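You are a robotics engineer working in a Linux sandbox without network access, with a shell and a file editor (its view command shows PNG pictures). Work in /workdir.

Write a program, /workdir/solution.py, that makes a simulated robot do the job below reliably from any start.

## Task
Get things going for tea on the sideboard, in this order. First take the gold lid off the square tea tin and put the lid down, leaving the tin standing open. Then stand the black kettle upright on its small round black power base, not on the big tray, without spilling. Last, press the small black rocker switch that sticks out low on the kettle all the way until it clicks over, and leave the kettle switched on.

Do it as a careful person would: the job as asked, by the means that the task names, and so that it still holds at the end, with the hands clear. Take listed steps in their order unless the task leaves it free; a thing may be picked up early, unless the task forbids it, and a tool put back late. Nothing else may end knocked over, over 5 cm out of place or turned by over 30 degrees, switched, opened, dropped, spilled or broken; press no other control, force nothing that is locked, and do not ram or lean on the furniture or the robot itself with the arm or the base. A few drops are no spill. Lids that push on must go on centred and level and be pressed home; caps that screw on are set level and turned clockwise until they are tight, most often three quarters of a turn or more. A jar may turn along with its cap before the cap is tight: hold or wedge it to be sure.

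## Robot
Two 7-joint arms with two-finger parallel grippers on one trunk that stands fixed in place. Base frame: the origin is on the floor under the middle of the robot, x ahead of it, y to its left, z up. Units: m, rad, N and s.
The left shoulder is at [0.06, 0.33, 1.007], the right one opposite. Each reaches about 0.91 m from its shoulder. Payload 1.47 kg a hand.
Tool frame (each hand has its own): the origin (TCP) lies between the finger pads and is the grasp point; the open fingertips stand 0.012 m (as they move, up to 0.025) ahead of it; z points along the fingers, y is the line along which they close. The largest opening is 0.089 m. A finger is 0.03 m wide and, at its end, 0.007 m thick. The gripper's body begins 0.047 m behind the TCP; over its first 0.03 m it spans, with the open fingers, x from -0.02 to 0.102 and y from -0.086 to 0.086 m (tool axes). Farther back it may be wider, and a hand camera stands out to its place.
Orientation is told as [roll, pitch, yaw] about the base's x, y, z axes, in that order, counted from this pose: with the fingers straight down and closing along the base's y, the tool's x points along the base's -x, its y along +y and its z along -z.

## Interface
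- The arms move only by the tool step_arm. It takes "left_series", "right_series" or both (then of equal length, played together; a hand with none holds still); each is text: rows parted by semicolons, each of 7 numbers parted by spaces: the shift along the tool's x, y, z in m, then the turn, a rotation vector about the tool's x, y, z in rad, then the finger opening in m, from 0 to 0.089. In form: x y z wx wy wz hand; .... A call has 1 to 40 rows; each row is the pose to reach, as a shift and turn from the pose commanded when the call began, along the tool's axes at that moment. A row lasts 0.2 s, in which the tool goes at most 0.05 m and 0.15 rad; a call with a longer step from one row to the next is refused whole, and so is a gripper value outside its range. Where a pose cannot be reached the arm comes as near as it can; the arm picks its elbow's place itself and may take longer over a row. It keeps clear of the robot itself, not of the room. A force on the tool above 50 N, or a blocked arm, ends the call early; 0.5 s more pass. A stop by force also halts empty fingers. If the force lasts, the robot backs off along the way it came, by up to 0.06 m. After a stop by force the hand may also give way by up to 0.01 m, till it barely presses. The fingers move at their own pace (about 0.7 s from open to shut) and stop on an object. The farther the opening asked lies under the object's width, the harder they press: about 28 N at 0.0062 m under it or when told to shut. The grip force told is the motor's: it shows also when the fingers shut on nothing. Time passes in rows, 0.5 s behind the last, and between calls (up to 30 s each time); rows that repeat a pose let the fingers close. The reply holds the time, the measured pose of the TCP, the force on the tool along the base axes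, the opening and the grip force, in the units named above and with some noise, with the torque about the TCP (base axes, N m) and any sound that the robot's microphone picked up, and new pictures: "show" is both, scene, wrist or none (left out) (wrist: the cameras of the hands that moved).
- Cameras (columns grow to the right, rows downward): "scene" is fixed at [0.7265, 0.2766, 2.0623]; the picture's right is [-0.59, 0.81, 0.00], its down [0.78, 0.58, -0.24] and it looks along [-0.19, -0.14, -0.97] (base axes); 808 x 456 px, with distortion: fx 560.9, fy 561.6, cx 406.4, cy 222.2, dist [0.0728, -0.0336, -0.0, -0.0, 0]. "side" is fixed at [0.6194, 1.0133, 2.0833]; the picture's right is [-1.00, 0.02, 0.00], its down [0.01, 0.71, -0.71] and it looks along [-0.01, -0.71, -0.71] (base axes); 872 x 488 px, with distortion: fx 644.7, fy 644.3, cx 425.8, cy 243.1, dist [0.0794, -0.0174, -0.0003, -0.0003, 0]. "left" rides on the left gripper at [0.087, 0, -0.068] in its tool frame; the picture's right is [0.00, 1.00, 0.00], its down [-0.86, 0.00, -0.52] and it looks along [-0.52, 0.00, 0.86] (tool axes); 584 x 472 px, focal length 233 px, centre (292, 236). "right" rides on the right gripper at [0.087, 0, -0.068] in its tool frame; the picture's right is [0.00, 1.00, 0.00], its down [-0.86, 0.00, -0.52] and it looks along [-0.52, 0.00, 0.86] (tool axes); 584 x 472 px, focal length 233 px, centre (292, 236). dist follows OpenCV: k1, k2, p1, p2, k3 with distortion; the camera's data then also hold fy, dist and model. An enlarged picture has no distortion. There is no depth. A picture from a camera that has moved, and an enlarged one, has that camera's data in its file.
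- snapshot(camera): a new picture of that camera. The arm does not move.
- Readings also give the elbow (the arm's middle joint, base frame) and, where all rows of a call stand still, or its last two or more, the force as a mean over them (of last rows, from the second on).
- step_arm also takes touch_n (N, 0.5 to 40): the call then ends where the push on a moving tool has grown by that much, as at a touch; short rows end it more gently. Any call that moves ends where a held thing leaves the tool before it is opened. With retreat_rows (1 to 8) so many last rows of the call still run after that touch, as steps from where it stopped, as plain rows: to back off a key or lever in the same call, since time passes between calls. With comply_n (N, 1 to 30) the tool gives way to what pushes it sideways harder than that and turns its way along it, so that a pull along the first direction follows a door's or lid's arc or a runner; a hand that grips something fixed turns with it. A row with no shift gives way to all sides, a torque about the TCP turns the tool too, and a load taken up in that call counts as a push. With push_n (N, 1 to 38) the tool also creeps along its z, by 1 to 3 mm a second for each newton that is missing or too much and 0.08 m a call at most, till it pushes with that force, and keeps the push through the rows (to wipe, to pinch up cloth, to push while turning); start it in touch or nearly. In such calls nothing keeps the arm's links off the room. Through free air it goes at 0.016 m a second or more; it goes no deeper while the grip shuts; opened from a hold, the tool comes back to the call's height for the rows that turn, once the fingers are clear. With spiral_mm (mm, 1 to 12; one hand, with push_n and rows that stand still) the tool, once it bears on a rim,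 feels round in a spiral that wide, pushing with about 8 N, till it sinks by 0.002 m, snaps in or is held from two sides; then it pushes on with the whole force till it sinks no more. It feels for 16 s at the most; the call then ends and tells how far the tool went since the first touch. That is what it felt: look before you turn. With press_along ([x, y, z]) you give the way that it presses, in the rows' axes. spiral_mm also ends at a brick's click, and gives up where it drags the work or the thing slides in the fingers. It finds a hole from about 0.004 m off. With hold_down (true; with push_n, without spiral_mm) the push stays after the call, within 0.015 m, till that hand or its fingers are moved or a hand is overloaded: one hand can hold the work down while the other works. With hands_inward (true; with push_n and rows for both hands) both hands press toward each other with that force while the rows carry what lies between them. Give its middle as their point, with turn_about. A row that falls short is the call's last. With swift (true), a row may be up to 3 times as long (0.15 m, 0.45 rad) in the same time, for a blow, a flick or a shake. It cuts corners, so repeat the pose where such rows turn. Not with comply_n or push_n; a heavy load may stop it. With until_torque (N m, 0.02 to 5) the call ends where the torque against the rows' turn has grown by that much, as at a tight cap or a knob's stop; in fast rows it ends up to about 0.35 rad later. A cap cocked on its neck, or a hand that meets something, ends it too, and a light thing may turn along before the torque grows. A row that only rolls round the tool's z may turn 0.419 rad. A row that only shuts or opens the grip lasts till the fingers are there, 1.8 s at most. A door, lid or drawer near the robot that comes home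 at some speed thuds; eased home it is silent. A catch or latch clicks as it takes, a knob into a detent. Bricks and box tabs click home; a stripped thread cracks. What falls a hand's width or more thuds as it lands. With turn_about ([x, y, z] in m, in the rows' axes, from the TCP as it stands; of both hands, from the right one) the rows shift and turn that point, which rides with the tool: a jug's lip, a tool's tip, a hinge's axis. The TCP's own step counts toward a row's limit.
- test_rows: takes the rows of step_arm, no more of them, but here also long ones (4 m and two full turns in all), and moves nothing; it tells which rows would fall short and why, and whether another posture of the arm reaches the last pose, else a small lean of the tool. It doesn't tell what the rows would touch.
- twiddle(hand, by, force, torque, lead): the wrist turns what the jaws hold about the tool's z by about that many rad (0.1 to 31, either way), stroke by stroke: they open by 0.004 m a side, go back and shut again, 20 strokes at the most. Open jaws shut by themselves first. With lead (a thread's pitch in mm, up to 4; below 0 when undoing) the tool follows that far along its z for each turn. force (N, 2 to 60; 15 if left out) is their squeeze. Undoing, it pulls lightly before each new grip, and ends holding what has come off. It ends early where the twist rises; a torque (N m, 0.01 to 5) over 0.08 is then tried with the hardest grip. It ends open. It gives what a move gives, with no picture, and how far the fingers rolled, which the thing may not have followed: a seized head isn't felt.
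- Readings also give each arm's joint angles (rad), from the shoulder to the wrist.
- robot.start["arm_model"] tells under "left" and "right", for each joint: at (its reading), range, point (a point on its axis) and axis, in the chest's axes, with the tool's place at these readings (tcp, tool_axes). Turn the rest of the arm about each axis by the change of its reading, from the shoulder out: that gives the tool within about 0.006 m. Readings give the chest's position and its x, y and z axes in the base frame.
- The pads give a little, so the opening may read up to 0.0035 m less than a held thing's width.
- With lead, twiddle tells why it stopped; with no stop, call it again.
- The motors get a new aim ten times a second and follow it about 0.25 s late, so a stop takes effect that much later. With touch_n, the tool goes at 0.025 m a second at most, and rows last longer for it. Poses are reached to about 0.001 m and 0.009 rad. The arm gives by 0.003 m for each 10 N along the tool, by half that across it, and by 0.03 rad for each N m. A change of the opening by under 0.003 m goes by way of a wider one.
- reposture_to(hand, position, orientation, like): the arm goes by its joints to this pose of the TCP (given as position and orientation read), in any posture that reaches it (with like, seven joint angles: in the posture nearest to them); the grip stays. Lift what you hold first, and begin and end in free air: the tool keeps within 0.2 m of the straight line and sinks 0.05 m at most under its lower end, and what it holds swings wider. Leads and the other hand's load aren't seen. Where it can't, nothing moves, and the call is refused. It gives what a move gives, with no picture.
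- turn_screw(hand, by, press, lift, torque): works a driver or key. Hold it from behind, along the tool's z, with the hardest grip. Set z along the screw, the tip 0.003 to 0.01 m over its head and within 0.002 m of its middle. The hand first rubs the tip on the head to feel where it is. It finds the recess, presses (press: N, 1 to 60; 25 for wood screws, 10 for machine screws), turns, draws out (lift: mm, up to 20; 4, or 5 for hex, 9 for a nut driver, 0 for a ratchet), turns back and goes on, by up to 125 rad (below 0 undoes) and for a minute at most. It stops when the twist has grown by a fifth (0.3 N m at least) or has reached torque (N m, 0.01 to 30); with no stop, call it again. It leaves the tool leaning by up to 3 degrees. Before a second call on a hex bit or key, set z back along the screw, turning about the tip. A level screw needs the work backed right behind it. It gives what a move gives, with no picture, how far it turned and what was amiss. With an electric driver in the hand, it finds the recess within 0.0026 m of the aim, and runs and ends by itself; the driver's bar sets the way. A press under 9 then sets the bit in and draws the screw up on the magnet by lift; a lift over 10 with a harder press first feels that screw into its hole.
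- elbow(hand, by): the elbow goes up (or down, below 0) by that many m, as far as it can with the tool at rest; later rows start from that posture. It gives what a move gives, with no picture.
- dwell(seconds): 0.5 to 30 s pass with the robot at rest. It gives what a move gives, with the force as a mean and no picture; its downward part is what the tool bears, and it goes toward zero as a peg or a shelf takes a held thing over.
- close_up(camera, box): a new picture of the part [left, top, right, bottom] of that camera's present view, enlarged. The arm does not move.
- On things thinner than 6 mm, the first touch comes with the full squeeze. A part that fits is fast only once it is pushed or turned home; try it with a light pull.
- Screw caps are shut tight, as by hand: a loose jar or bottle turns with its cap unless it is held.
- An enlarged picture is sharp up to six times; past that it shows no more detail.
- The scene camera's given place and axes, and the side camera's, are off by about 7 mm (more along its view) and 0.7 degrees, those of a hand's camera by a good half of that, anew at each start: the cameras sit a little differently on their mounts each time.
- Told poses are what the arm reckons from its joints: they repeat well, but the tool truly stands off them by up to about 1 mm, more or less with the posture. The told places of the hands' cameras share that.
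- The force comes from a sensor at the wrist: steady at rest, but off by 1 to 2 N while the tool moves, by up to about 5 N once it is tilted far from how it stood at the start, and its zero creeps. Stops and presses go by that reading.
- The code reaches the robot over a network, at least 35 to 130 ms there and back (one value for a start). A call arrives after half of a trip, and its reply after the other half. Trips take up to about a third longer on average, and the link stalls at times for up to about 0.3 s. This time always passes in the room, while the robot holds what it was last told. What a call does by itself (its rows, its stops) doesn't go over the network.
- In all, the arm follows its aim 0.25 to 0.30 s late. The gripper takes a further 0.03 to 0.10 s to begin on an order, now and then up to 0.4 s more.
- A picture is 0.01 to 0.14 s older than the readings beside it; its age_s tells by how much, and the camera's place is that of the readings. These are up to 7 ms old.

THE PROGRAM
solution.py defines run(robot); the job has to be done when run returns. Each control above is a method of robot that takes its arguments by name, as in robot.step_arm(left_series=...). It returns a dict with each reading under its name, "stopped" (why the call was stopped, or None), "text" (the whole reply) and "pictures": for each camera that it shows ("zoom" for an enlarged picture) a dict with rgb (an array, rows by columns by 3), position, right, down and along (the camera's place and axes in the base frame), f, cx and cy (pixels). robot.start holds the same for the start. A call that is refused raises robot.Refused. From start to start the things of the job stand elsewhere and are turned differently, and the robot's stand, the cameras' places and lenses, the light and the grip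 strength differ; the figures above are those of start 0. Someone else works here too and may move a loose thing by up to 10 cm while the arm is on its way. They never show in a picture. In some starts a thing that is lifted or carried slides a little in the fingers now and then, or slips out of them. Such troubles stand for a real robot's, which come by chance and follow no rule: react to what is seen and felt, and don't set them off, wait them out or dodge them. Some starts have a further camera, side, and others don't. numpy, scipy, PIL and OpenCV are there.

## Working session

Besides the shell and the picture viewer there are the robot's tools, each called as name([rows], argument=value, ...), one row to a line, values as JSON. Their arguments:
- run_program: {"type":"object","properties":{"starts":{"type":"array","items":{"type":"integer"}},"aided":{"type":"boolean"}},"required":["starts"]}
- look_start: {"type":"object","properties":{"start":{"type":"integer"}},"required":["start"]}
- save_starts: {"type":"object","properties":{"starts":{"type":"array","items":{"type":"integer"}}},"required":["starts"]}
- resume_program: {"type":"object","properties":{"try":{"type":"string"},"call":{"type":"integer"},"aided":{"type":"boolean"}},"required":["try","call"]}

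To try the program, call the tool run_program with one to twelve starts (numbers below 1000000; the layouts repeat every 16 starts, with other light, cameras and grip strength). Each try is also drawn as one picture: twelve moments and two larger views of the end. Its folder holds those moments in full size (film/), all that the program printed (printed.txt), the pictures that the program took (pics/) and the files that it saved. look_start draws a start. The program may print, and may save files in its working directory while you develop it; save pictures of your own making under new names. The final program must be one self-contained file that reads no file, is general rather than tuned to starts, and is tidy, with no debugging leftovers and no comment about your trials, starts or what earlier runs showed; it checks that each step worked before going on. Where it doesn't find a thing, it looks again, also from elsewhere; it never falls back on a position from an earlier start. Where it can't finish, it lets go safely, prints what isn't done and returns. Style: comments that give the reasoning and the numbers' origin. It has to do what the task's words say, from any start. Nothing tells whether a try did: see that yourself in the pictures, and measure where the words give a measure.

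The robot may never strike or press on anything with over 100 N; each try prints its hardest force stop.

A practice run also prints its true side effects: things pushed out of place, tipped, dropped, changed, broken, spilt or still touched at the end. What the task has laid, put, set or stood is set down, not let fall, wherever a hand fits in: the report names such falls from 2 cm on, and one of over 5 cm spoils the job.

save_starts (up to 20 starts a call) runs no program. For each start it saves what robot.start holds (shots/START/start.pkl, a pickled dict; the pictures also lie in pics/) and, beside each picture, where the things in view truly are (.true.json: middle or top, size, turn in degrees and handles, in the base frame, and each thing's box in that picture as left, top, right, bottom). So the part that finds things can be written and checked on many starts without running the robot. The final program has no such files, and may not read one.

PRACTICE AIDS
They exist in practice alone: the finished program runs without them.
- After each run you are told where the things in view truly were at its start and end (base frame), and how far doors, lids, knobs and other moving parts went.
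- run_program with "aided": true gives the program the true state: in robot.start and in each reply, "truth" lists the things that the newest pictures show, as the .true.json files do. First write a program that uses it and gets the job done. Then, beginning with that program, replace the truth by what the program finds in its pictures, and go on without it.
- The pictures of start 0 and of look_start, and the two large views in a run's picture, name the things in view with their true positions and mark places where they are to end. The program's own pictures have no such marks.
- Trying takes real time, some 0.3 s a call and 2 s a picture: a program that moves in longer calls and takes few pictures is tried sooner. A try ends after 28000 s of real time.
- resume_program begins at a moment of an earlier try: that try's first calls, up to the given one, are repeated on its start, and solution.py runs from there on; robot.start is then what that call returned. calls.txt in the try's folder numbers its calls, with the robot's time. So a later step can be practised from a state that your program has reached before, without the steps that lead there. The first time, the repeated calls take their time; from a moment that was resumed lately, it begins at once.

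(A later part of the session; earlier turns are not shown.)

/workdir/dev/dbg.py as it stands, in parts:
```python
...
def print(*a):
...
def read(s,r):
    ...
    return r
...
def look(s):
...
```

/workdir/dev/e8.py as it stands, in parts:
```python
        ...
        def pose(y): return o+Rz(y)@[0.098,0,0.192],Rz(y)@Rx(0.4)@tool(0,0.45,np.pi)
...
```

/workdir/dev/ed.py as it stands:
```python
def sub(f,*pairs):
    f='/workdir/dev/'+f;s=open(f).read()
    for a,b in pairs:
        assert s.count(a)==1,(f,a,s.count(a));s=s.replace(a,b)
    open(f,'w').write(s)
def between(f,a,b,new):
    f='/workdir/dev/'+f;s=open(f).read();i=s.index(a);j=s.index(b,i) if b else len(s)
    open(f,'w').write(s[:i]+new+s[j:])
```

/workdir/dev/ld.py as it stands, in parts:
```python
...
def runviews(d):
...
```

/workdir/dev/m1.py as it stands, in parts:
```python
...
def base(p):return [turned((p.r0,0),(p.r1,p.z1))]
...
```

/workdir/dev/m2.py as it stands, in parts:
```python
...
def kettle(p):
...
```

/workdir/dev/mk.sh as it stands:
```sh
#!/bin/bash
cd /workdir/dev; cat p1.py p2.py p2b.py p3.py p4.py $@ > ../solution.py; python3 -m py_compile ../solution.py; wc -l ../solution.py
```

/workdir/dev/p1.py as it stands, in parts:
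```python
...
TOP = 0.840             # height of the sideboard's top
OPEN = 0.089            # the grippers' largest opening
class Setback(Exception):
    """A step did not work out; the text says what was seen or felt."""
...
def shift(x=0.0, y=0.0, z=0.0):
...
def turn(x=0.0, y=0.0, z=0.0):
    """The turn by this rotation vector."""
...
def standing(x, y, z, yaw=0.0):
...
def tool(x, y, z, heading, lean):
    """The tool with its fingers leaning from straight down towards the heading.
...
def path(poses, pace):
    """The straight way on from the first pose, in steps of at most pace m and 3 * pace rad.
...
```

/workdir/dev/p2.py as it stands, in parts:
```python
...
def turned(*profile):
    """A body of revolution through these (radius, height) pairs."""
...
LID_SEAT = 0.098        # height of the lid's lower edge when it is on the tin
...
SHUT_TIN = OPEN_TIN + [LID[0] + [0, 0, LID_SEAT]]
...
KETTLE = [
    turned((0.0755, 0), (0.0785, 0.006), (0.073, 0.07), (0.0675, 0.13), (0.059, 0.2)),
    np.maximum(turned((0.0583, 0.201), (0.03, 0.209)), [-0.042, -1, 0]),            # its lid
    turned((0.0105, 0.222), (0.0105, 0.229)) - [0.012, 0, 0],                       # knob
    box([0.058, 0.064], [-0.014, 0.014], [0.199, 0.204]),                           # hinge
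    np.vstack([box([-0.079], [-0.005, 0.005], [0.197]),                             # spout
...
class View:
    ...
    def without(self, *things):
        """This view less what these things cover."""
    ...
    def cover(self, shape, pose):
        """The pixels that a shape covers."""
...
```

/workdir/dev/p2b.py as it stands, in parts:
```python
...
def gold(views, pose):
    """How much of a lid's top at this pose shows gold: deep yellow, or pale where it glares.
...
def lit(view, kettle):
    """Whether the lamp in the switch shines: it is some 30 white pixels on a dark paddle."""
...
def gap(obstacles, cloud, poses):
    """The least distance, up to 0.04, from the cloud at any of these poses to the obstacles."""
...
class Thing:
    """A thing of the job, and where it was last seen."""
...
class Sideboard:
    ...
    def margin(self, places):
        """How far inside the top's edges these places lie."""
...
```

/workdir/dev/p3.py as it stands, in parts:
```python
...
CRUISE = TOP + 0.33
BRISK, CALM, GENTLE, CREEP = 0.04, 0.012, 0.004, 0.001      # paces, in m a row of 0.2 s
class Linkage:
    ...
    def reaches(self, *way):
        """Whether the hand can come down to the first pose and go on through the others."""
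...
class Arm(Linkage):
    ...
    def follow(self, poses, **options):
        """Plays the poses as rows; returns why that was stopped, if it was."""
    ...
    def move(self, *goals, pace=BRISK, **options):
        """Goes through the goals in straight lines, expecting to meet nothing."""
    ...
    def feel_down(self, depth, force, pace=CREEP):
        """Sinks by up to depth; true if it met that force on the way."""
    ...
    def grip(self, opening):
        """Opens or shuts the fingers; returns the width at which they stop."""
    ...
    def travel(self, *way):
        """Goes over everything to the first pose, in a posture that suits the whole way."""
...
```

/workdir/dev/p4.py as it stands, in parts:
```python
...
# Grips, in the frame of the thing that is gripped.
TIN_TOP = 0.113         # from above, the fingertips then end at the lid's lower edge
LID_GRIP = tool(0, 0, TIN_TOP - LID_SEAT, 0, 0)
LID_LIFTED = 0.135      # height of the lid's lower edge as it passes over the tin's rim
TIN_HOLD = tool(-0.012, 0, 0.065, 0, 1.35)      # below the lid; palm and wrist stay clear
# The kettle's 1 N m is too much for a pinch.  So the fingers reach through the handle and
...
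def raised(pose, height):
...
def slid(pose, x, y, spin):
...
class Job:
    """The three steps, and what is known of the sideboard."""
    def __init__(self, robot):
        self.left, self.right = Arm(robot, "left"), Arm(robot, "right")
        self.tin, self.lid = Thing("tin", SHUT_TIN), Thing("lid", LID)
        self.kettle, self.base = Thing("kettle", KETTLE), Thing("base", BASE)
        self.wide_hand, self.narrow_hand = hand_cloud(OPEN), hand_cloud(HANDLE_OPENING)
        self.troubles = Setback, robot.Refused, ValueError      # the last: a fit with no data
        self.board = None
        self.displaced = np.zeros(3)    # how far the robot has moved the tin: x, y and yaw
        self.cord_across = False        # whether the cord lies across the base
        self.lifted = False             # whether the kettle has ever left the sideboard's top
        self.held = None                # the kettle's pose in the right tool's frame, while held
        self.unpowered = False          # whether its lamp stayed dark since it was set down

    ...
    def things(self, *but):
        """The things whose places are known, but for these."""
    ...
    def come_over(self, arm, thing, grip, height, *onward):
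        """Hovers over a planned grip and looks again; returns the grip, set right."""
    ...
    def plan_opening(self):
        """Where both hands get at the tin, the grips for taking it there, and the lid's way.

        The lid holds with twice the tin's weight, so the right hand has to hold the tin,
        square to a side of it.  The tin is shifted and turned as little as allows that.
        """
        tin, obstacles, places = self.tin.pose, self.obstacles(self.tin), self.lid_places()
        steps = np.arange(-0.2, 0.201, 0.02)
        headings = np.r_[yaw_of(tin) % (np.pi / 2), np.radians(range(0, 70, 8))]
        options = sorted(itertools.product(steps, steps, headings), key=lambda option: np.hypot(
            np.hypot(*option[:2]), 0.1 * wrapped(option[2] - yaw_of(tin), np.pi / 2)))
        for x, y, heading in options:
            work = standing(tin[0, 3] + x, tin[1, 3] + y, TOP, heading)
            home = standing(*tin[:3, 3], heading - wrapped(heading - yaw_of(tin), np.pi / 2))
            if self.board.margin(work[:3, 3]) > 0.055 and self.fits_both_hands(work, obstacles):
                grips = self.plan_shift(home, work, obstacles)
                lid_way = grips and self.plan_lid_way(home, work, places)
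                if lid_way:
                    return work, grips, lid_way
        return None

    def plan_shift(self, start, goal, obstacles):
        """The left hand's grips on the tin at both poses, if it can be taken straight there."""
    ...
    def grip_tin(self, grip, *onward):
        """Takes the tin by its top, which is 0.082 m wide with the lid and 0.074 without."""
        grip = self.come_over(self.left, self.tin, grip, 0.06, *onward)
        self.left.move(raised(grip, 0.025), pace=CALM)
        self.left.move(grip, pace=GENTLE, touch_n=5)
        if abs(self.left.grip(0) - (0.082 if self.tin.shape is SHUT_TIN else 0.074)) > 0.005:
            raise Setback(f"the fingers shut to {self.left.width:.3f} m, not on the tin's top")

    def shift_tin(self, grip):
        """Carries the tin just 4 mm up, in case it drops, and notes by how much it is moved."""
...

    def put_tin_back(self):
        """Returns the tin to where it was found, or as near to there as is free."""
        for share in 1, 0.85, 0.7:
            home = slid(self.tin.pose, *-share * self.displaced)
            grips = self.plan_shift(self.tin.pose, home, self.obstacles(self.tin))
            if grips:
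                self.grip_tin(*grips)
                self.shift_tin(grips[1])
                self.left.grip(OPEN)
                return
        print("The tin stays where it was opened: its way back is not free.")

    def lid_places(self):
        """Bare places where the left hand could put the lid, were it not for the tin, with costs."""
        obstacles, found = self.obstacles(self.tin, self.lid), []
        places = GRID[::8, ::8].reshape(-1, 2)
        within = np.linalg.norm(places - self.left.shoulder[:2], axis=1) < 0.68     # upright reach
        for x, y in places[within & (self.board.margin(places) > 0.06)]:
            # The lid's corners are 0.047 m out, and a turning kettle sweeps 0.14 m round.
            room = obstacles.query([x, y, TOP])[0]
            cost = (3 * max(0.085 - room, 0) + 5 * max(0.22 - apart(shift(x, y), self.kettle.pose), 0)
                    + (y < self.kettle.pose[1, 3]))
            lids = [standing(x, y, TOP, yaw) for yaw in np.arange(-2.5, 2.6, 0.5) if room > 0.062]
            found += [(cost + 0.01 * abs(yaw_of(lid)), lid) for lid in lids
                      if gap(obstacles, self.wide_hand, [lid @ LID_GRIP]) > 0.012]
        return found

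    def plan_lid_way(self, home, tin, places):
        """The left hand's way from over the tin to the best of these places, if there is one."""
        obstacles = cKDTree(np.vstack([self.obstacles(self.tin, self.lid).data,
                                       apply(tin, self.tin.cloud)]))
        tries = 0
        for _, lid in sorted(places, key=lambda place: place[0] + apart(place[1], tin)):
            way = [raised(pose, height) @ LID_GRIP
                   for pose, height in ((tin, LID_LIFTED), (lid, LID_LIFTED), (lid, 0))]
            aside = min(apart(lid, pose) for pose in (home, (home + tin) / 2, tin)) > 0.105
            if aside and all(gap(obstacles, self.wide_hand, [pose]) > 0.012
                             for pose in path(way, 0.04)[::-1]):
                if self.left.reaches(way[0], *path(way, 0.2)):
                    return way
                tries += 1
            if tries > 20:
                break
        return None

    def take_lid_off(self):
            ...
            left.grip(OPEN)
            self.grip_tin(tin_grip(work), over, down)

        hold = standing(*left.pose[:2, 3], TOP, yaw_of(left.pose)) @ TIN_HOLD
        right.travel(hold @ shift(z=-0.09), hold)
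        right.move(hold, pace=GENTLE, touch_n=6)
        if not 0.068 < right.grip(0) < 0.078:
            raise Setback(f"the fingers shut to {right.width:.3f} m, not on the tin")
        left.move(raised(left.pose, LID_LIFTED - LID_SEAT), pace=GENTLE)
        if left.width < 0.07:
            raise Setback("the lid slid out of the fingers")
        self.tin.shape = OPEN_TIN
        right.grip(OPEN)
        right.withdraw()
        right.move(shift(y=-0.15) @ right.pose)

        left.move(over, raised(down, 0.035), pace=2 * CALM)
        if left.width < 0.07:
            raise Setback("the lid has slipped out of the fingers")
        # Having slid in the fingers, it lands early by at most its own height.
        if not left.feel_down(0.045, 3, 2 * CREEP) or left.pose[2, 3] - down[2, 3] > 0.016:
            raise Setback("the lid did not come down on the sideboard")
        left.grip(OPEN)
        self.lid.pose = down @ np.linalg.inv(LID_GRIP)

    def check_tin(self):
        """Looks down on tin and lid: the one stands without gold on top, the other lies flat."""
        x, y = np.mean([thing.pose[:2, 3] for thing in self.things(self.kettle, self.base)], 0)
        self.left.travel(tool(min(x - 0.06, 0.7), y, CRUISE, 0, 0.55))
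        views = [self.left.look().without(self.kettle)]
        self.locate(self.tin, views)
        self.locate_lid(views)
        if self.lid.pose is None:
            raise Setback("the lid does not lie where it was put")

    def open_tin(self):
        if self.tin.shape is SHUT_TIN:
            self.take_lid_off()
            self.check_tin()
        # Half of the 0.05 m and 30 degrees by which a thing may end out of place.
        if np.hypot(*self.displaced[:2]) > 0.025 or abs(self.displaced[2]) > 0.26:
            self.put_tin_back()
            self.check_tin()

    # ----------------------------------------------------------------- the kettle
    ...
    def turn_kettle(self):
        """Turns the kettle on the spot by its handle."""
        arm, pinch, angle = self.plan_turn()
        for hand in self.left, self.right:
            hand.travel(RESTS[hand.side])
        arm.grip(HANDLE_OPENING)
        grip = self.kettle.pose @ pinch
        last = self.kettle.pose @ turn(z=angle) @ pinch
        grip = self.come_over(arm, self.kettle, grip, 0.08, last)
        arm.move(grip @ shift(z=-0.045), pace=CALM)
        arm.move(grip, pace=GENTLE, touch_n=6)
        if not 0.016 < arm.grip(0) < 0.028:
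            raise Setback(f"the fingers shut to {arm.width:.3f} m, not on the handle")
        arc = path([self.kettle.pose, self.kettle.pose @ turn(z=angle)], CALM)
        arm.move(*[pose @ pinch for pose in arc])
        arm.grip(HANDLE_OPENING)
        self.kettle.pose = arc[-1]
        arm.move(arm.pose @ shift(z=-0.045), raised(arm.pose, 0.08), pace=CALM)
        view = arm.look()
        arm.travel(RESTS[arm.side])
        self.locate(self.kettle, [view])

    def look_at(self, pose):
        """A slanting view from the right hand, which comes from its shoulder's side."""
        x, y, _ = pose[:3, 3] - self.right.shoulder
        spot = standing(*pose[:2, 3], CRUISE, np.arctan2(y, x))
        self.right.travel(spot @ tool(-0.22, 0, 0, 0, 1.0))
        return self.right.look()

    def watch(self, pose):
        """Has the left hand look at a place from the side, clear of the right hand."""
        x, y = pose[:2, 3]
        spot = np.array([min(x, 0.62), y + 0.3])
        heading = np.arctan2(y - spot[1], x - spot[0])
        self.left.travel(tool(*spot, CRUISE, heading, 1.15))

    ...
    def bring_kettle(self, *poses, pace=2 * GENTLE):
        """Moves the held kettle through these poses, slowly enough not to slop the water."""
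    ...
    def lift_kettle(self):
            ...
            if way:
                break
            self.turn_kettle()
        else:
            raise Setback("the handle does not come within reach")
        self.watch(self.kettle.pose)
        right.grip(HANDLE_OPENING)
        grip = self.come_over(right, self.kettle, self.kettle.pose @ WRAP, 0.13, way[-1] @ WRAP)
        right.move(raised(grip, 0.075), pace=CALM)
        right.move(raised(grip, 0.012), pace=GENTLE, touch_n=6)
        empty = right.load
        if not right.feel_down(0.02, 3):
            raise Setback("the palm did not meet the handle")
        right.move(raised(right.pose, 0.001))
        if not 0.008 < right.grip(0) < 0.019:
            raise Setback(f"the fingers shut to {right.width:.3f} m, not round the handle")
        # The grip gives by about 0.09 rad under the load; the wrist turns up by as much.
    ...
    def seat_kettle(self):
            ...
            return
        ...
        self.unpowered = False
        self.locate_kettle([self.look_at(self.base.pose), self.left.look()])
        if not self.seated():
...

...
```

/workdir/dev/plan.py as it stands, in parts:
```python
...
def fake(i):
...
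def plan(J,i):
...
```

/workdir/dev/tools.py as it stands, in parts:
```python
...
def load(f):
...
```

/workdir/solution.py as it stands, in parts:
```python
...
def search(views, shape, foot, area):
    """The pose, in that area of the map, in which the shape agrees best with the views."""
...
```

View /workdir/dev/a.jpg

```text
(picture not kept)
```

```bash
cd /workdir/dev; python3 - <<'E'
exec(open('/workdir/dev/ed.py').read())
between('p2b.py',"def gold(","def lit(",'''def gold(views, pose):
    """How much of a lid's top at this pose shows gold: deep yellow, or pale where it glares.

    Wood has at most 1.5 times as much green as blue, and the tin's inside less.
    """
    top = [turned((0.028, 0.015))]
    colours = np.vstack([view.rgb[view.cover(top, pose) & view.sight > 0] for view in views])
    red, green, blue = np.float32(colours.T) + 8
    yellow = (green > 2.3 * blue) | (red > 245) & (green > 1.15 * blue)
    return yellow.sum() / (len(yellow) + 1)


''')
E
cat > t2.py <<'E'
exec(open('/workdir/dev/ld.py').read())
import re
nums=lambda s:[float(x) for x in re.findall(r'-?\d+\.\d*',s)]
P=lambda s:(lambda a:standing(a[0]/1e3,a[1]/1e3,TOP,np.radians(a[5])))(nums(s))
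A=[];B=[];C=[]
for d in sorted(glob.glob('/workdir/runs/02[4-8]*')):
    d=os.path.basename(d);V=runviews(d);L=open(f'/workdir/runs/{d}/log.txt').read()
    K=Thing('k',KETTLE);K.pose=P(L.split('= locate kettle')[1][:80])
    A.append(gold([v.without(K) for v in V[:8]],raised(P(L.split('= locate tin')[1][:80]),LID_SEAT)))
    for b in L.split('> check_tin')[1:]:
        blk=b.split('= locate tin');n=int(re.findall(r'#(\d+)',blk[0])[-1])+1;v=[v for v in V if v.n==n][0]
        B.append(gold([v],raised(P(blk[1][:80]),LID_SEAT)));C.append(gold([v],P(blk[1].split('locate lid')[1][:80])))
print('shut',np.sort(A)[:6]);print('open',np.sort(B)[-6:]);print('lid',np.sort(C)[:6],len(C))
E
timeout 550 python3 t2.py; cat plan[23].txt | grep SETBACK | sed 's/work.*lid/../' | cut -c1-150 | grep -v "no room"; cat plan[23].txt | grep -c SETBACK; cat plan[23].txt | grep -o "carry [0-9]* [0-9]* [0-9.]*" | awk '{print $4}' | sort -n | head -30 | xargs
```

```text
shut [0.68 0.68 0.73 0.79 0.79 0.81]
open [0.15 0.18 0.18 0.22 0.23 0.25]
lid [0.05 0.62 0.68 0.68 0.79 0.83] 42
10
0.010 0.010 0.010 0.010 0.010 0.010 0.010 0.010 0.010 0.010 0.010 0.010 0.013 0.013 0.013 0.013 0.013 0.013 0.013 0.013 0.013 0.013 0.013 0.013 0.021 0.021 0.021 0.021 0.021 0.021
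```

```bash
cd /workdir/dev; cat > t3.py <<'E'
s=open('/workdir/dev/t2.py').read()
exec(s.split('A=[]')[0])
def gold(views,pose):
    top=[turned((0.028,0.015))];return np.vstack([v.rgb[v.cover(top,pose)&v.sight>0] for v in views])
exec('A=[]'+s.split('A=[]')[1].split("print('shut'")[0])
pickle.dump((A,B,C),open('/workdir/dev/gold.pkl','wb'))
E
timeout 550 python3 t3.py; python3 - <<'E'
import pickle,numpy as np
np.set_printoptions(precision=2,suppress=True,linewidth=200)
A,B,C=pickle.load(open('/workdir/dev/gold.pkl','rb'))
for c in sorted(C,key=lambda c:np.median((c[:,1]+8.)/(c[:,2]+8.)))[:6]:print('lid',np.percentile(c,[10,50,90],axis=0).ravel())
for c in sorted(B,key=lambda c:-np.percentile(c[:,0],80))[:4]:print('open',np.percentile(c,[10,50,90],axis=0).ravel())
def t(f):
    g=lambda c:f(*(np.float32(c.T)+8)).mean()
    print('shut',np.sort(list(map(g,A)))[:3],'open',np.sort(list(map(g,B)))[-3:],'lid',np.sort(list(map(g,C)))[:4])
t(lambda r,g,b:(g>1.7*b)|(r>245)&(g>1.15*b))
t(lambda r,g,b:(g>1.6*b)|(g>245))
t(lambda r,g,b:(g>1.6*b)|(g>235)&(r>245))
E
```

```text
lid [254. 217.  55. 255. 255. 181. 255. 255. 252.]
lid [254.  215.8  52.8 255.  254.  178.  255.  255.  251. ]
lid [253.  249.  107.7 255.  255.  160.  255.  255.  185. ]
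lid [209. 194.  85. 210. 205. 116. 211. 208. 131.]
lid [253. 216.  79. 255. 246. 139. 255. 255. 188.]
lid [237. 210.  92. 239. 225. 121. 241. 231. 139.]
open [ 40.   33.   20.  223.5 212.  174.  255.  255.  240. ]
open [ 37.  29.  17. 210. 200. 163. 255. 255. 226.]
open [ 50.  38.  19. 134. 115.  80. 255. 255. 213.]
open [ 49.  38.  19. 102.  86.  67. 255. 253. 210.]
shut [0.72 0.72 0.73] open [0.3  0.31 0.38] lid [0.53 0.68 0.68 0.72]
shut [0.78 0.9  0.91] open [0.4  0.44 0.48] lid [0.67 0.72 0.97 1.  ]
shut [0.75 0.75 0.83] open [0.44 0.5  0.51] lid [0.72 0.76 0.99 1.  ]
```

```bash
cd /workdir/dev; python3 - <<'E'
import pickle,numpy as np
np.set_printoptions(precision=2,suppress=True,linewidth=200)
A,B,C=pickle.load(open('/workdir/dev/gold.pkl','rb'))
def t(f):
    g=lambda c:f(*(np.float32(c.T)))
    print('shut',np.sort(list(map(g,A)))[:3],'open',np.sort(list(map(g,B)))[-3:],'lid',np.sort(list(map(g,C)))[:4])
for k in(50,60,70):
  for m in (1.8,2.0,2.3):
    def f(r,g,b):
        y=(g+8>m*(b+8))|(g>b+k);return y.sum()/((y|(g<235)).sum()+1)
    print(k,m,end=' ');t(f)
E
```

```text
50 1.8 shut [0.93 0.95 0.95] open [0.31 0.36 0.4 ] lid [0.9 1.  1.  1. ]
50 2.0 shut [0.93 0.95 0.95] open [0.31 0.34 0.35] lid [0.9 1.  1.  1. ]
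50 2.3 shut [0.93 0.95 0.95] open [0.31 0.31 0.35] lid [0.9 1.  1.  1. ]
60 1.8 shut [0.9  0.94 0.94] open [0.12 0.13 0.28] lid [0.86 1.   1.   1.  ]
60 2.0 shut [0.9  0.94 0.94] open [0.09 0.13 0.22] lid [0.86 1.   1.   1.  ]
60 2.3 shut [0.9  0.94 0.94] open [0.09 0.13 0.2 ] lid [0.86 1.   1.   1.  ]
70 1.8 shut [0.89 0.93 0.93] open [0.12 0.12 0.12] lid [0.83 1.   1.   1.  ]
70 2.0 shut [0.89 0.93 0.93] open [0.05 0.06 0.06] lid [0.83 1.   1.   1.  ]
70 2.3 shut [0.89 0.93 0.93] open [0.02 0.03 0.03] lid [0.83 1.   1.   1.  ]
```

```bash
cd /workdir/dev; python3 - <<'E'
exec(open('/workdir/dev/ed.py').read())
between('p2b.py',"def gold(","def lit(",'''def gold(views, pose):
    """How much of a lid's top at this pose shows gold, leaving out what is white with glare.

    Wood and tinplate have at most 1.7 times as much green as blue, or 60 levels more.
    """
    top = [turned((0.028, 0.015))]
    colours = np.vstack([view.rgb[view.cover(top, pose) & view.sight > 0] for view in views])
    _, green, blue = np.float32(colours.T)
    yellow = green > np.minimum(2.3 * blue + 10, blue + 70)
    return yellow.sum() / (np.sum(yellow | (green < 235)) + 1)


''')
between('p4.py',"    def look_at(","    def watch(","")
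sub('p4.py',("self.look_at(self.base.pose)","self.right.look_at(self.base.pose)"),
('''        """Looks down on tin and lid: the one stands without gold on top, the other lies flat."""
        x, y = np.mean([thing.pose[:2, 3] for thing in self.things(self.kettle, self.base)], 0)
        self.left.travel(tool(min(x - 0.06, 0.7), y, CRUISE, 0, 0.55))
        views = [self.left.look().without(self.kettle)]
''','''        """Looks twice: the tin has to stand without gold on top, and the lid to lie flat."""
        middle = np.mean([thing.pose for thing in self.things(self.kettle, self.base)], axis=0)
        views = [self.left.look_at(middle, back).without(self.kettle) for back in (0.1, 0.24)]
'''))
s=open('/workdir/dev/p3.py').read()
s+='''
    def look_at(self, pose, back=0.22):
        """A slanting view of a place, from that far back towards the shoulder."""
        x, y, _ = pose[:3, 3] - self.shoulder
        spot = standing(*pose[:2, 3], CRUISE, np.arctan2(y, x))
        self.travel(spot @ tool(-back, 0, 0, 0, 0.45 + 2.5 * back))
        return self.look()
'''
open('/workdir/dev/p3.py','w').write(s)
E
cat > inj.py <<'E'
_n=dict(po=0,ck=0,lit=0,lid=0)
_po=Job.plan_opening
def po(s):
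    _n['po']+=1
    return None if _n['po']==1 else _po(s)
Job.plan_opening=po
_ck=Job.carry_kettle
def ck(s,way):
    _ck(s,way);_n['ck']+=1
    if _n['ck']==1:s.bring_kettle(shift(-0.015,0.02)@s.kettle.pose)
Job.carry_kettle=ck
_lit=lit
def lit(v,k):
    _n['lit']+=1
    print('= lit',_lit(v,k))
    return _n['lit']>3 and _lit(v,k)
E
./mk.sh dbg.py inj.py
```

```text
1398 ../solution.py
```

run_program(starts=[125], aided=true)

```text
start 125: the program ran to its end; ended at 660 s after 463 calls; force stops 0; side effects: none; picture: runs/029_start125/film.png
truly, at the start (base frame, m): tea tin middle [0.65, 0.305, 0.896], turned -69.0 degrees; kettle middle [0.612, 0.018, 0.938], turned -171.0 degrees; kettle base middle [0.796, -0.334, 0.851], turned -101.0 degrees; kettle switch middle [0.573, 0.109, 0.862], turned to -0.0 degrees (shut 0.0, open 14.0); kettle lid middle [0.64, 0.022, 1.039], turned to -0.0 degrees (shut 0.0, open 82.0)
truly, at the end (base frame, m): tea tin middle [0.649, 0.305, 0.896], turned -70.0 degrees; kettle middle [0.771, -0.35, 0.954], turned -149.0 degrees; kettle base middle [0.795, -0.334, 0.851], turned -100.0 degrees; kettle switch middle [0.701, -0.281, 0.869], turned to 14.0 degrees (shut 0.0, open 14.0); kettle lid middle [0.795, -0.336, 1.055], turned to -0.0 degrees (shut 0.0, open 82.0); saucer middle [0.642, 0.44, 0.85], turned 180.0 degrees
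truly, parts that move: kettle switch turns from 0 (shut) to 14 (open) degrees: -0 at the start, -0 to 14 on the way, 14 at the end; kettle lid turns from 0 (shut) to 82 (open) degrees: -0 at the start, -0 to -0 on the way, -0 at the end; top sideboard drawer slides from 0 (shut) to 348 (open) mm: 0 at the start, 0 to 0 on the way, 0 at the end
Trying to open the tea tin: there was no room for both hands at the tin
Trying to stand the kettle on its base: the kettle leans by 0.06 rad, 0.030 m off the base's middle
Trying to switch the kettle on: the lamp stays dark
The tin is open and the kettle is on.
END 659.6 463 cpu 64.972137013
```

```bash
cd /workdir/runs; grep -E "^>|lit|Try|heard" 029_start125/log.txt | sed 's/  */ /g; s/M\[.*{/{/' | cut -c1-90 | tr '\n' ';'; echo; grep -A12 "> set_kettle_down" 029_start125/log.txt | grep "#.* r " | sed 's/  */ /g; s/M\[.*\] w/w/' | cut -c1-75 | head -14
```

```text
> survey 0.0;> open_tin 38.3;> take_lid_off 38.3;> lift_kettle 38.3;> set_kettle_down 79.8;Trying to open the tea tin: there was no room for both hands at the tin;> let_go 93.0;> survey 101.4;> open_tin 132.8;> take_lid_off 132.8;> grip_tin 132.8;> shift_tin 157.2; #95 l 174.6 [648.7 305.4 990.2] F[ 0. -0.1 -0.4] {'heard': 'pop'};> check_tin 193.7;> seat_kettle 203.3;> lift_kettle 203.3;> carry_kettle 232.6;> set_kettle_down 280.4;Trying to stand the kettle on its base: the kettle leans by 0.06 rad, 0.030 m off the base;> let_go 296.9;> survey 306.2;> open_tin 338.0;> seat_kettle 338.0;> lift_kettle 338.0;> carry_kettle 375.2;> set_kettle_down 426.5;> switch_on 444.4;= lit False; #315 r 466.1 [ 689.5 -269.1 898.1] F[-0.7 -0.8 1.4] {'heard': 'click'};= lit True;= lit True;Trying to switch the kettle on: the lamp stays dark;> let_go 484.3;> survey 493.5;> open_tin 524.7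;> seat_kettle 524.7;> lift_kettle 524.7; #367 r 560.1 [ 716.8 -378.2 1027.6] F[ -0.5 -0.9 -14.2] {'heard': 'click'};> carry_kettle 562.5;> set_kettle_down 608.8;> switch_on 626.3;= lit False; #455 r 646.3 [ 690. -272.4 897.9] F[-0.2 -1. 1.2] {'heard': 'click'};= lit True;> let_go 650.3;
 #49 r 81.6 [ 605.5 -136.2 1010. ] F[ 0.2 -0.2 -14.2] w0.0132 
 #50 r 87.8 [ 604.8 -136.2 987.8] F[-1.4 -1.8 -8.7] w0.0132 stopped in row 
 #51 r 90.7 [ 602.8 -137.2 986.1] F[-0.9 -0.3 3.7] w0.0499 
 #52 r 93.0 [ 605. -135.8 1074.2] F[ 0.1 -0.4 -0.2] w0.0504 
 #53 r 94.2 [ 605.1 -135.8 1073.9] F[ 0. -0.4 -0.1] w0.0504 
 #54 r 96.2 [ 595.2 -139.2 1166.4] F[ 0.1 -0.3 -0.1] w0.0499 
 #55 r 97.8 [ 449.8 -350.2 1200.5] F[ 0.2 -0.3 0.3] w0.0499 
 #177 r 285.0 [ 703.5 -358.9 1010.7] F[-0.3 -0.9 -8.3] w0.0132 stopped in r
 #178 r 288.2 [ 701.6 -359.5 1005.4] F[-0.1 -0.2 -0.1] w0.0504 
 #179 r 290.5 [ 702.7 -358.6 1096.2] F[ 0. 0.2 -0.3] w0.0504 
 #180 r 292.6 [ 702.4 -358. 1166.2] F[-0.2 -0.3 0.1] w0.0504 
 #181 r 294.6 [ 576.9 -332.1 1169.8] F[-0.1 -0.9 -0.2] w0.0504 
 #182 r 295.7 [ 576.7 -332.9 1169.6] F[-0.3 -0.5 -0.3] w0.0504 
 #186 r 299.9 [ 576.8 -333. 1169.7] F[-0.1 -0.5 0.2] w0.0504 
```

View /workdir/runs/029_start125/film.png

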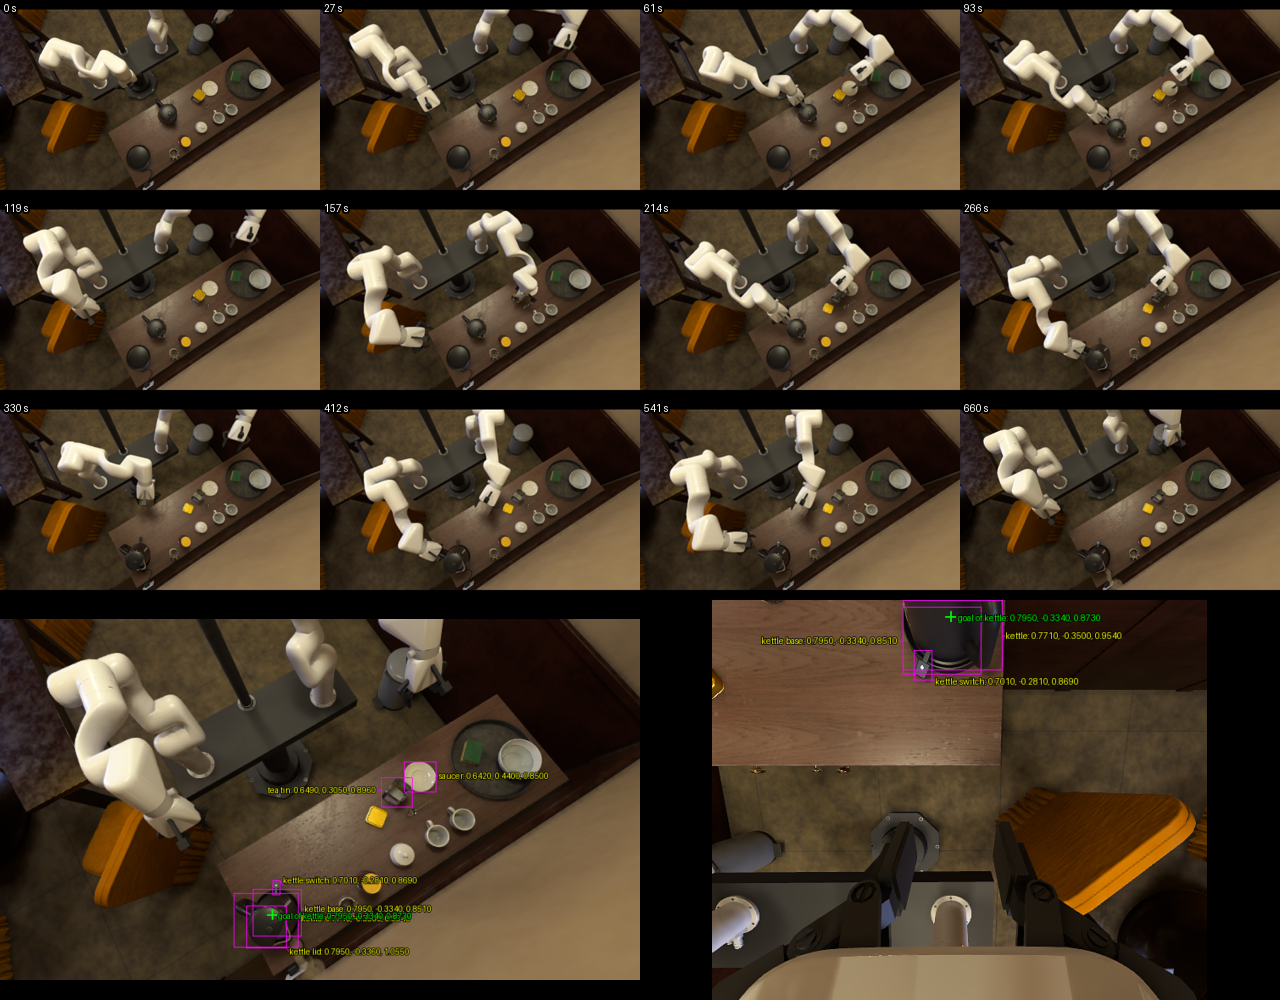

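```bash
cd /workdir/dev; cat > e3.py <<'E'
exec(open('/workdir/dev/ed.py').read())
between('p4.py',"    def put_tin_back(","    def lid_places(",
'''    def put_tin_back(self):
        """Undoes the robot's own moving of the tin, as nearly as there is free room for."""
        obstacles, steps = self.obstacles(self.tin), np.arange(-0.04, 0.041, 0.01)
        for x, y in sorted(itertools.product(steps, steps), key=np.linalg.norm):
            home = shift(x, y) @ slid(self.tin.pose, *-self.displaced)
            free = gap(obstacles, self.tin.cloud, [home]) > 0.006
            if free and self.board.margin(home[:3, 3]) > 0.045:
                grips = self.plan_shift(self.tin.pose, home, obstacles)
                if grips:
                    self.grip_tin(*grips)
                    self.shift_tin(grips[1])
                    self.left.grip(OPEN)
                    break
        else:
            print("The tin stays where it was opened: its way back is not free.")
        self.displaced = np.zeros(3)

''')
sub('p4.py',('''        self.left.move(raised(grip, 0.025), pace=CALM)
''',''),
('''        arm.move(grip @ shift(z=-0.045), pace=CALM)
        arm.move(grip, pace=GENTLE, touch_n=6)
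        if not 0.016 < arm.grip(0) < 0.028:
''','''        arm.move(grip @ shift(z=-0.045), grip, pace=GENTLE, touch_n=6)
        if not 0.016 < arm.grip(0) < 0.032:     # the bar is 0.022 wide, more if held askew
'''),
('''        right.move(raised(grip, 0.075), pace=CALM)
''',''),
('''        arm.move(arm.pose @ shift(z=-0.045), raised(arm.pose, 0.08), pace=CALM)
''','''        arm.follow(path([arm.pose, arm.pose @ shift(z=-0.045), raised(arm.pose, 0.08)], CALM))
'''))
E
grep -q "Undoes the robot" p4.py || python3 e3.py; ./mk.sh dbg.py; cd ../runs; python3 - <<'E'
import glob,re
o=[]
for f in sorted(glob.glob('0*/log.txt')):
    L=open(f).read()
    if "'pop'" not in L:continue
    for l in L.split("'pop'")[1].split('\n')[1:10]:
        if ' l ' in l and 'stopped' in l:o.append(float(re.findall(r'\[(.*?)\]',l)[0].split()[2]));break
    else:print(f)
print(len(o),sorted(o))
E
python3 - <<'E'
exec(open('/workdir/dev/plan.py').read().split("if __name")[0])
print([(i,round(float(fake(i).board.margin(fake(i).tin.pose[:3,3])),3)) for i in range(16)])
E
```

```text
1384 ../solution.py
52 [855.3, 855.3, 855.3, 855.3, 855.4, 855.4, 855.4, 855.4, 855.4, 855.4, 855.4, 855.4, 855.5, 855.5, 855.5, 855.5, 855.6, 855.6, 855.6, 855.6, 855.7, 855.7, 855.8, 855.8, 856.0, 856.0, 856.0, 856.0, 856.0, 856.0, 856.1, 856.1, 856.1, 856.2, 856.2, 857.9, 858.0, 858.0, 858.5, 859.0, 859.4, 859.6, 859.6, 859.9, 861.1, 861.3, 861.8, 861.9, 862.4, 864.5, 865.6, 882.5]
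[(0, 0.229), (1, 0.172), (2, 0.125), (3, 0.208), (4, 0.119), (5, 0.112), (6, 0.209), (7, 0.07), (8, 0.186), (9, 0.141), (10, 0.061), (11, 0.067), (12, 0.068), (13, 0.14), (14, 0.217), (15, 0.096)]
```

```bash
cd /workdir/dev; cat > e4.py <<'E'
exec(open('/workdir/dev/ed.py').read())
sub('p4.py',("TIN_TOP = 0.113 ","TIN_TOP = 0.110 "),("tool(-0.012, 0, 0.065, 0, 1.35)","tool(-0.012, 0, 0.062, 0, 1.35)"),
("self.plan_lid_way(home, work, places)","self.plan_lid_way(work, work, home, places)"),
("        self.cord_across = False        #","        self.lid_astray = False         # whether the lid was lifted but not set down by hand\n        self.cord_across = False        #"),
('''        if self.tin.shape is SHUT_TIN:
            self.take_lid_off()
            self.check_tin()
''','''        if self.tin.shape is SHUT_TIN:
            self.take_lid_off()
        elif self.lid_astray and self.lid.pose is not None:
            self.fetch_lid()
'''),
('''            self.put_tin_back()
            self.check_tin()
''','''            self.put_tin_back()
'''),
('''        self.displaced = np.zeros(3)

''','''        self.displaced = np.zeros(3)
        self.check_tin()

'''),
('''        left.move(raised(left.pose, LID_LIFTED - LID_SEAT), pace=GENTLE)
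''','''        self.lid_astray = True
        left.move(raised(left.pose, LID_LIFTED - LID_SEAT), pace=GENTLE)
'''))
between('p4.py',"    def plan_lid_way(","        obstacles = cKDTree(np.vstack([self.obstacles(self.tin, self.lid)",
'''    def plan_lid_way(self, start, tin, home, places):
        """The left hand's way from over the start to the best of these places, if there is one.

        The lid must not come to lie between the tin and the home that it goes back to.
        """
''')
sub('p4.py',("((tin, LID_LIFTED), (lid","((start, LID_LIFTED), (lid"))
between('p4.py',"\n        left.move(over, raised(down, 0.035)","    def check_tin(",
'''        self.put_lid_down(over, down)

    def put_lid_down(self, over, down):
        left = self.left
        left.move(over, raised(down, 0.035), pace=2 * CALM)
        landed = left.width > 0.07 and left.feel_down(0.045, 3, 2 * CREEP)
        if left.width < 0.07:
            raise Setback("the lid has slipped out of the fingers")
        # If it has slid in the fingers, it lands early by at most its own height.
        if not landed or left.pose[2, 3] - down[2, 3] > 0.016:
            raise Setback("the lid did not come down on the sideboard")
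        left.grip(OPEN)
        self.lid.pose, self.lid_astray = down @ np.linalg.inv(LID_GRIP), False
        self.check_tin()

    def fetch_lid(self):
        """Takes a lid that has slipped from where it fell to a proper place, if the hand fits."""
        left, tin = self.left, self.tin.pose
        obstacles, places = self.obstacles(self.lid), self.lid_places()
        for quarter in range(4):
            start = self.lid.pose @ turn(z=quarter * np.pi / 2)
            descent = [raised(start, height) @ LID_GRIP for height in (LID_LIFTED, 0.08, 0.04, 0)]
            fits = gap(obstacles, self.wide_hand, descent) > 0.006 and left.reaches(*descent)
            way = fits and self.plan_lid_way(start, tin, slid(tin, *-self.displaced), places)
            if way:
                grip = self.come_over(left, self.lid, descent[-1], LID_LIFTED, *way)
                left.move(raised(grip, 0.003), pace=GENTLE, touch_n=5)
                if not 0.077 < left.grip(0) < 0.087:
                    raise Setback(f"the fingers shut to {left.width:.3f} m, not on the lid")
                left.move(way[0], pace=CALM)
                self.put_lid_down(*way[1:])
                return
        print("The lid stays where it fell: the hand does not fit in there.")

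''')
E
grep -q "def fetch_lid" p4.py || python3 e4.py; cat > inj.py <<'E'
_n=dict(lid=0)
_pl=Job.put_lid_down
def pl(s,over,down):
    _n['lid']+=1
    if _n['lid']==1:
        s.left.move(over,pace=2*CALM);s.left.grip(OPEN);s.left.grip(0)
    _pl(s,over,down)
Job.put_lid_down=pl
E
./mk.sh dbg.py inj.py; timeout 500 python3 plan.py | cut -c1-170
```

```text
1422 ../solution.py
0 work [-0.08 -0.  ] head 16 spin 29 regrip True 7.7s lid [0.62 0.29] -102 0.30 turn right [4] -52 carry 232 210 0.040 11.5s
1 work [-0.02  0.02] head 32 spin -12 regrip False 2.5s lid [0.58 0.23] -175 0.23 turn left [0] 43 carry 182 210 0.040 8.4s
2 work [-0.    0.02] head 48 spin -26 regrip True 6.3s lid [0.58 0.2 ] 67 0.15 carry 257 210 0.040 7.4s
3 work [-0.02  0.02] head 16 spin -9 regrip True 3.7s lid [0.66 0.29] -45 0.31 carry 191 210 0.010 4.8s
4 work [-0. -0.] head 2 spin 0 regrip False 3.5s lid [0.72 0.2 ] 27 0.24 carry 182 210 0.040 4.5s
5 work [-0. -0.] head 24 spin -8 regrip False 2.9s lid [0.58 0.37] -139 0.30 carry 244 210 0.040 4.0s
6 work [-0.02  0.02] head 40 spin -25 regrip True 7.1s lid [0.59 0.2 ] 17 0.24 carry 249 210 0.040 8.2s
7 work [-0. -0.] head 59 spin 0 regrip True 4.5s lid [0.67 0.24] -88 0.26 turn left [0] 77 carry 178 210 0.040 10.5s
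8 work [-0. -0.] head 8 spin 37 regrip False 7.8s lid [0.61 0.28] -8 0.28 carry 180 210 0.040 8.9s
9 work [-0.02  0.02] head 8 spin 29 regrip False 4.1s lid [0.7  0.16] 49 0.15 turn left [3] -52 carry 239 210 0.040 9.1s
10 work [-0. -0.] head 26 spin 0 regrip False 4.0s lid [0.67 0.2 ] 3 0.25 carry 180 210 0.021 4.9s
11 work [-0. -0.] head 8 spin 0 regrip False 2.1s lid [0.69 0.23] -8 0.22 turn right [7] -129 carry 258 210 0.013 6.2s
12 work [-0. -0.] head 42 spin 0 regrip False 3.5s lid [0.7  0.21] -42 0.22 turn right [7] -112 carry 254 210 0.040 6.8s
13 work [-0. -0.] head 21 spin 0 regrip False 1.8s lid [0.72 0.21] -78 0.20 carry 189 210 0.040 2.9s
14 work [-0.04 -0.02] head 16 spin 19 regrip True 9.4s lid [0.62 0.18] -16 0.29 carry 273 210 0.040 10.4s
15 work [-0. -0.] head 5 spin 0 regrip False 3.7s lid [0.7  0.12] -34 0.24 turn left [0] 95 carry 169 210 0.040 9.9s
```

run_program(starts=[114,115], aided=true)

```text
start 114: the program ran to its end; ended at 314 s after 191 calls; force stops 0; side effects: none; picture: runs/030_start114/film.png
truly, at the start (base frame, m): tea tin middle [0.635, 0.286, 0.896], turned -106.0 degrees; kettle middle [0.674, 0.055, 0.938], turned -103.0 degrees; kettle base middle [0.791, -0.241, 0.851], turned -27.0 degrees; kettle switch middle [0.574, 0.054, 0.862], turned to -0.0 degrees (shut 0.0, open 14.0); kettle lid middle [0.681, 0.082, 1.039], turned to -0.0 degrees (shut 0.0, open 82.0)
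truly, at the end (base frame, m): tea tin middle [0.637, 0.285, 0.896], turned -106.0 degrees; kettle middle [0.765, -0.259, 0.954], turned -149.0 degrees; kettle base middle [0.791, -0.241, 0.851], turned -27.0 degrees; kettle switch middle [0.695, -0.19, 0.869], turned to 14.0 degrees (shut 0.0, open 14.0); kettle lid middle [0.789, -0.245, 1.055], turned to -0.0 degrees (shut 0.0, open 82.0); saucer middle [0.642, 0.49, 0.85], turned 180.0 degrees
truly, parts that move: kettle switch turns from 0 (shut) to 14 (open) degrees: -0 at the start, -0 to 14 on the way, 14 at the end; kettle lid turns from 0 (shut) to 82 (open) degrees: -0 at the start, -0 to -0 on the way, -0 at the end; top sideboard drawer slides from 0 (shut) to 348 (open) mm: 0 at the start, 0 to 0 on the way, 0 at the end
Trying to open the tea tin: the lid has slipped out of the fingers
The lid stays where it fell: the hand does not fit in there.
The tin is open and the kettle is on.
END 313.6 191 cpu 34.8268609

start 115: the program ran to its end; ended at 440 s after 248 calls; force stops 0; side effects: none; picture: runs/030_start115/film.png
truly, at the start (base frame, m): tea tin middle [0.718, 0.164, 0.896], turned -65.0 degrees; kettle middle [0.669, -0.023, 0.938], turned -169.0 degrees; kettle base middle [0.853, -0.325, 0.851], turned -119.0 degrees; kettle switch middle [0.627, 0.067, 0.862], turned to -0.0 degrees (shut 0.0, open 14.0); kettle lid middle [0.697, -0.018, 1.039], turned to -0.0 degrees (shut 0.0, open 82.0); lid middle [0.718, 0.164, 0.947], turned -65.0 degrees
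truly, at the end (base frame, m): tea tin middle [0.684, 0.102, 0.896], turned -66.0 degrees; kettle middle [0.826, -0.34, 0.954], turned -150.0 degrees; kettle base middle [0.853, -0.325, 0.851], turned -119.0 degrees; kettle switch middle [0.758, -0.269, 0.869], turned to 14.0 degrees (shut 0.0, open 14.0); saucer middle [0.642, 0.44, 0.85], turned 180.0 degrees; kettle lid middle [0.851, -0.326, 1.055], turned to -0.0 degrees (shut 0.0, open 82.0); lid middle [0.592, 0.212, 0.849], turned 119.0 degrees
truly, parts that move: kettle switch turns from 0 (shut) to 14 (open) degrees: -0 at the start, -0 to 14 on the way, 14 at the end; kettle lid turns from 0 (shut) to 82 (open) degrees: -0 at the start, -0 to -0 on the way, -0 at the end; top sideboard drawer slides from 0 (shut) to 348 (open) mm: 0 at the start, 0 to 0 on the way, 0 at the end
Trying to open the tea tin: the lid has slipped out of the fingers
Trying to open the tea tin: the tin has been moved
The tin is open and the kettle is on.
END 439.5 248 cpu 43.569783843
```

```bash
cd /workdir/runs; grep -h "locate lid" 030_start114/log.txt 030_start115/log.txt; grep -h -E "\{" 030_*/log.txt | sed 's/  */ /g; s/F\[.*{/{/' | cut -c1-150; cd ../dev; ./mk.sh; cd ..; awk 'length>100 {print FILENAME": "FNR": "$0}' solution.py; python3 -m pyflakes solution.py 2>&1 | head; python3 - <<'E'
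import ast,re,collections
s=open('/workdir/solution.py').read();t=ast.parse(s)
names=[n.name for n in ast.walk(t) if isinstance(n,(ast.FunctionDef,ast.ClassDef))]+[n.id for n in ast.walk(t) if isinstance(n,ast.Name) and isinstance(n.ctx,ast.Store)]+[n.attr for n in ast.walk(t) if isinstance(n,ast.Attribute) and isinstance(n.ctx,ast.Store)]
print([n for n in set(names) if len(re.findall(r'\b'+n+r'\b',s))<2])
print([l.strip() for l in s.split('\n') if re.search(r'(#|""").*\b(trial|tries|runs?|starts?|layout|debug)\b',l)])
E
```

```text
= locate lid [704.6 204.9 840. ] [0.  0.  6.1] 0.94
= locate lid [704.2 204.7 840. ] [0.  0.  5.2] 0.90
= locate lid [665.5 305.7 840. ] [-0.   0.  41.7] 0.87
= locate lid [665.3 306.  840. ] [-0.   0.  41.6] 0.91
= locate lid [592.6 211.9 840. ] [ 0.  -0.  29.4] 0.91
= locate lid [592.8 213.  840. ] [-0.  0. 28.] 0.90
= locate lid [591.5 211.8 840. ] [-0.   0.  29.2] 0.84
 #49 l 96.7 [614. 323.9 987. ] {'heard': 'pop'}
 #54 l 112.6 [575.8 195.8 987.1] {'heard': 'thud'}
 #183 r 300.5 [ 683.5 -182.7 898.5] {'heard': 'click'}
 #49 l 103.2 [699.2 184.2 987.3] {'heard': 'pop'}
 #54 l 115.2 [655.9 291.9 987.1] {'heard': 'thud'}
 #240 r 424.7 [ 746.3 -261.4 897.4] {'heard': 'click'}
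1360 ../solution.py
solution.py: 961:         """Bare places where the left hand could put the lid, were it not for the tin, with costs."""
solution.py: 968:             cost = (3 * max(0.085 - room, 0) + 5 * max(0.22 - apart(shift(x, y), self.kettle.pose), 0)
solution.py: 1090:                 pose = standing(x - bulge * np.sin(part * np.pi), y, TOP, yaw_of(start) + part * spin)
solution.py: 1092:                 way.append(raised(pose, np.interp(apart(pose, base), [0.19, 0.22], [OVER_RIM, 0.028])))
solution.py: 1111:             for arm, (rank, pinch) in itertools.product((self.right, self.left), enumerate(PINCHES)):
python3.13: No module named pyflakes
[]
['"""The left hand\'s way from over the start to the best of these places, if there is one.']
```

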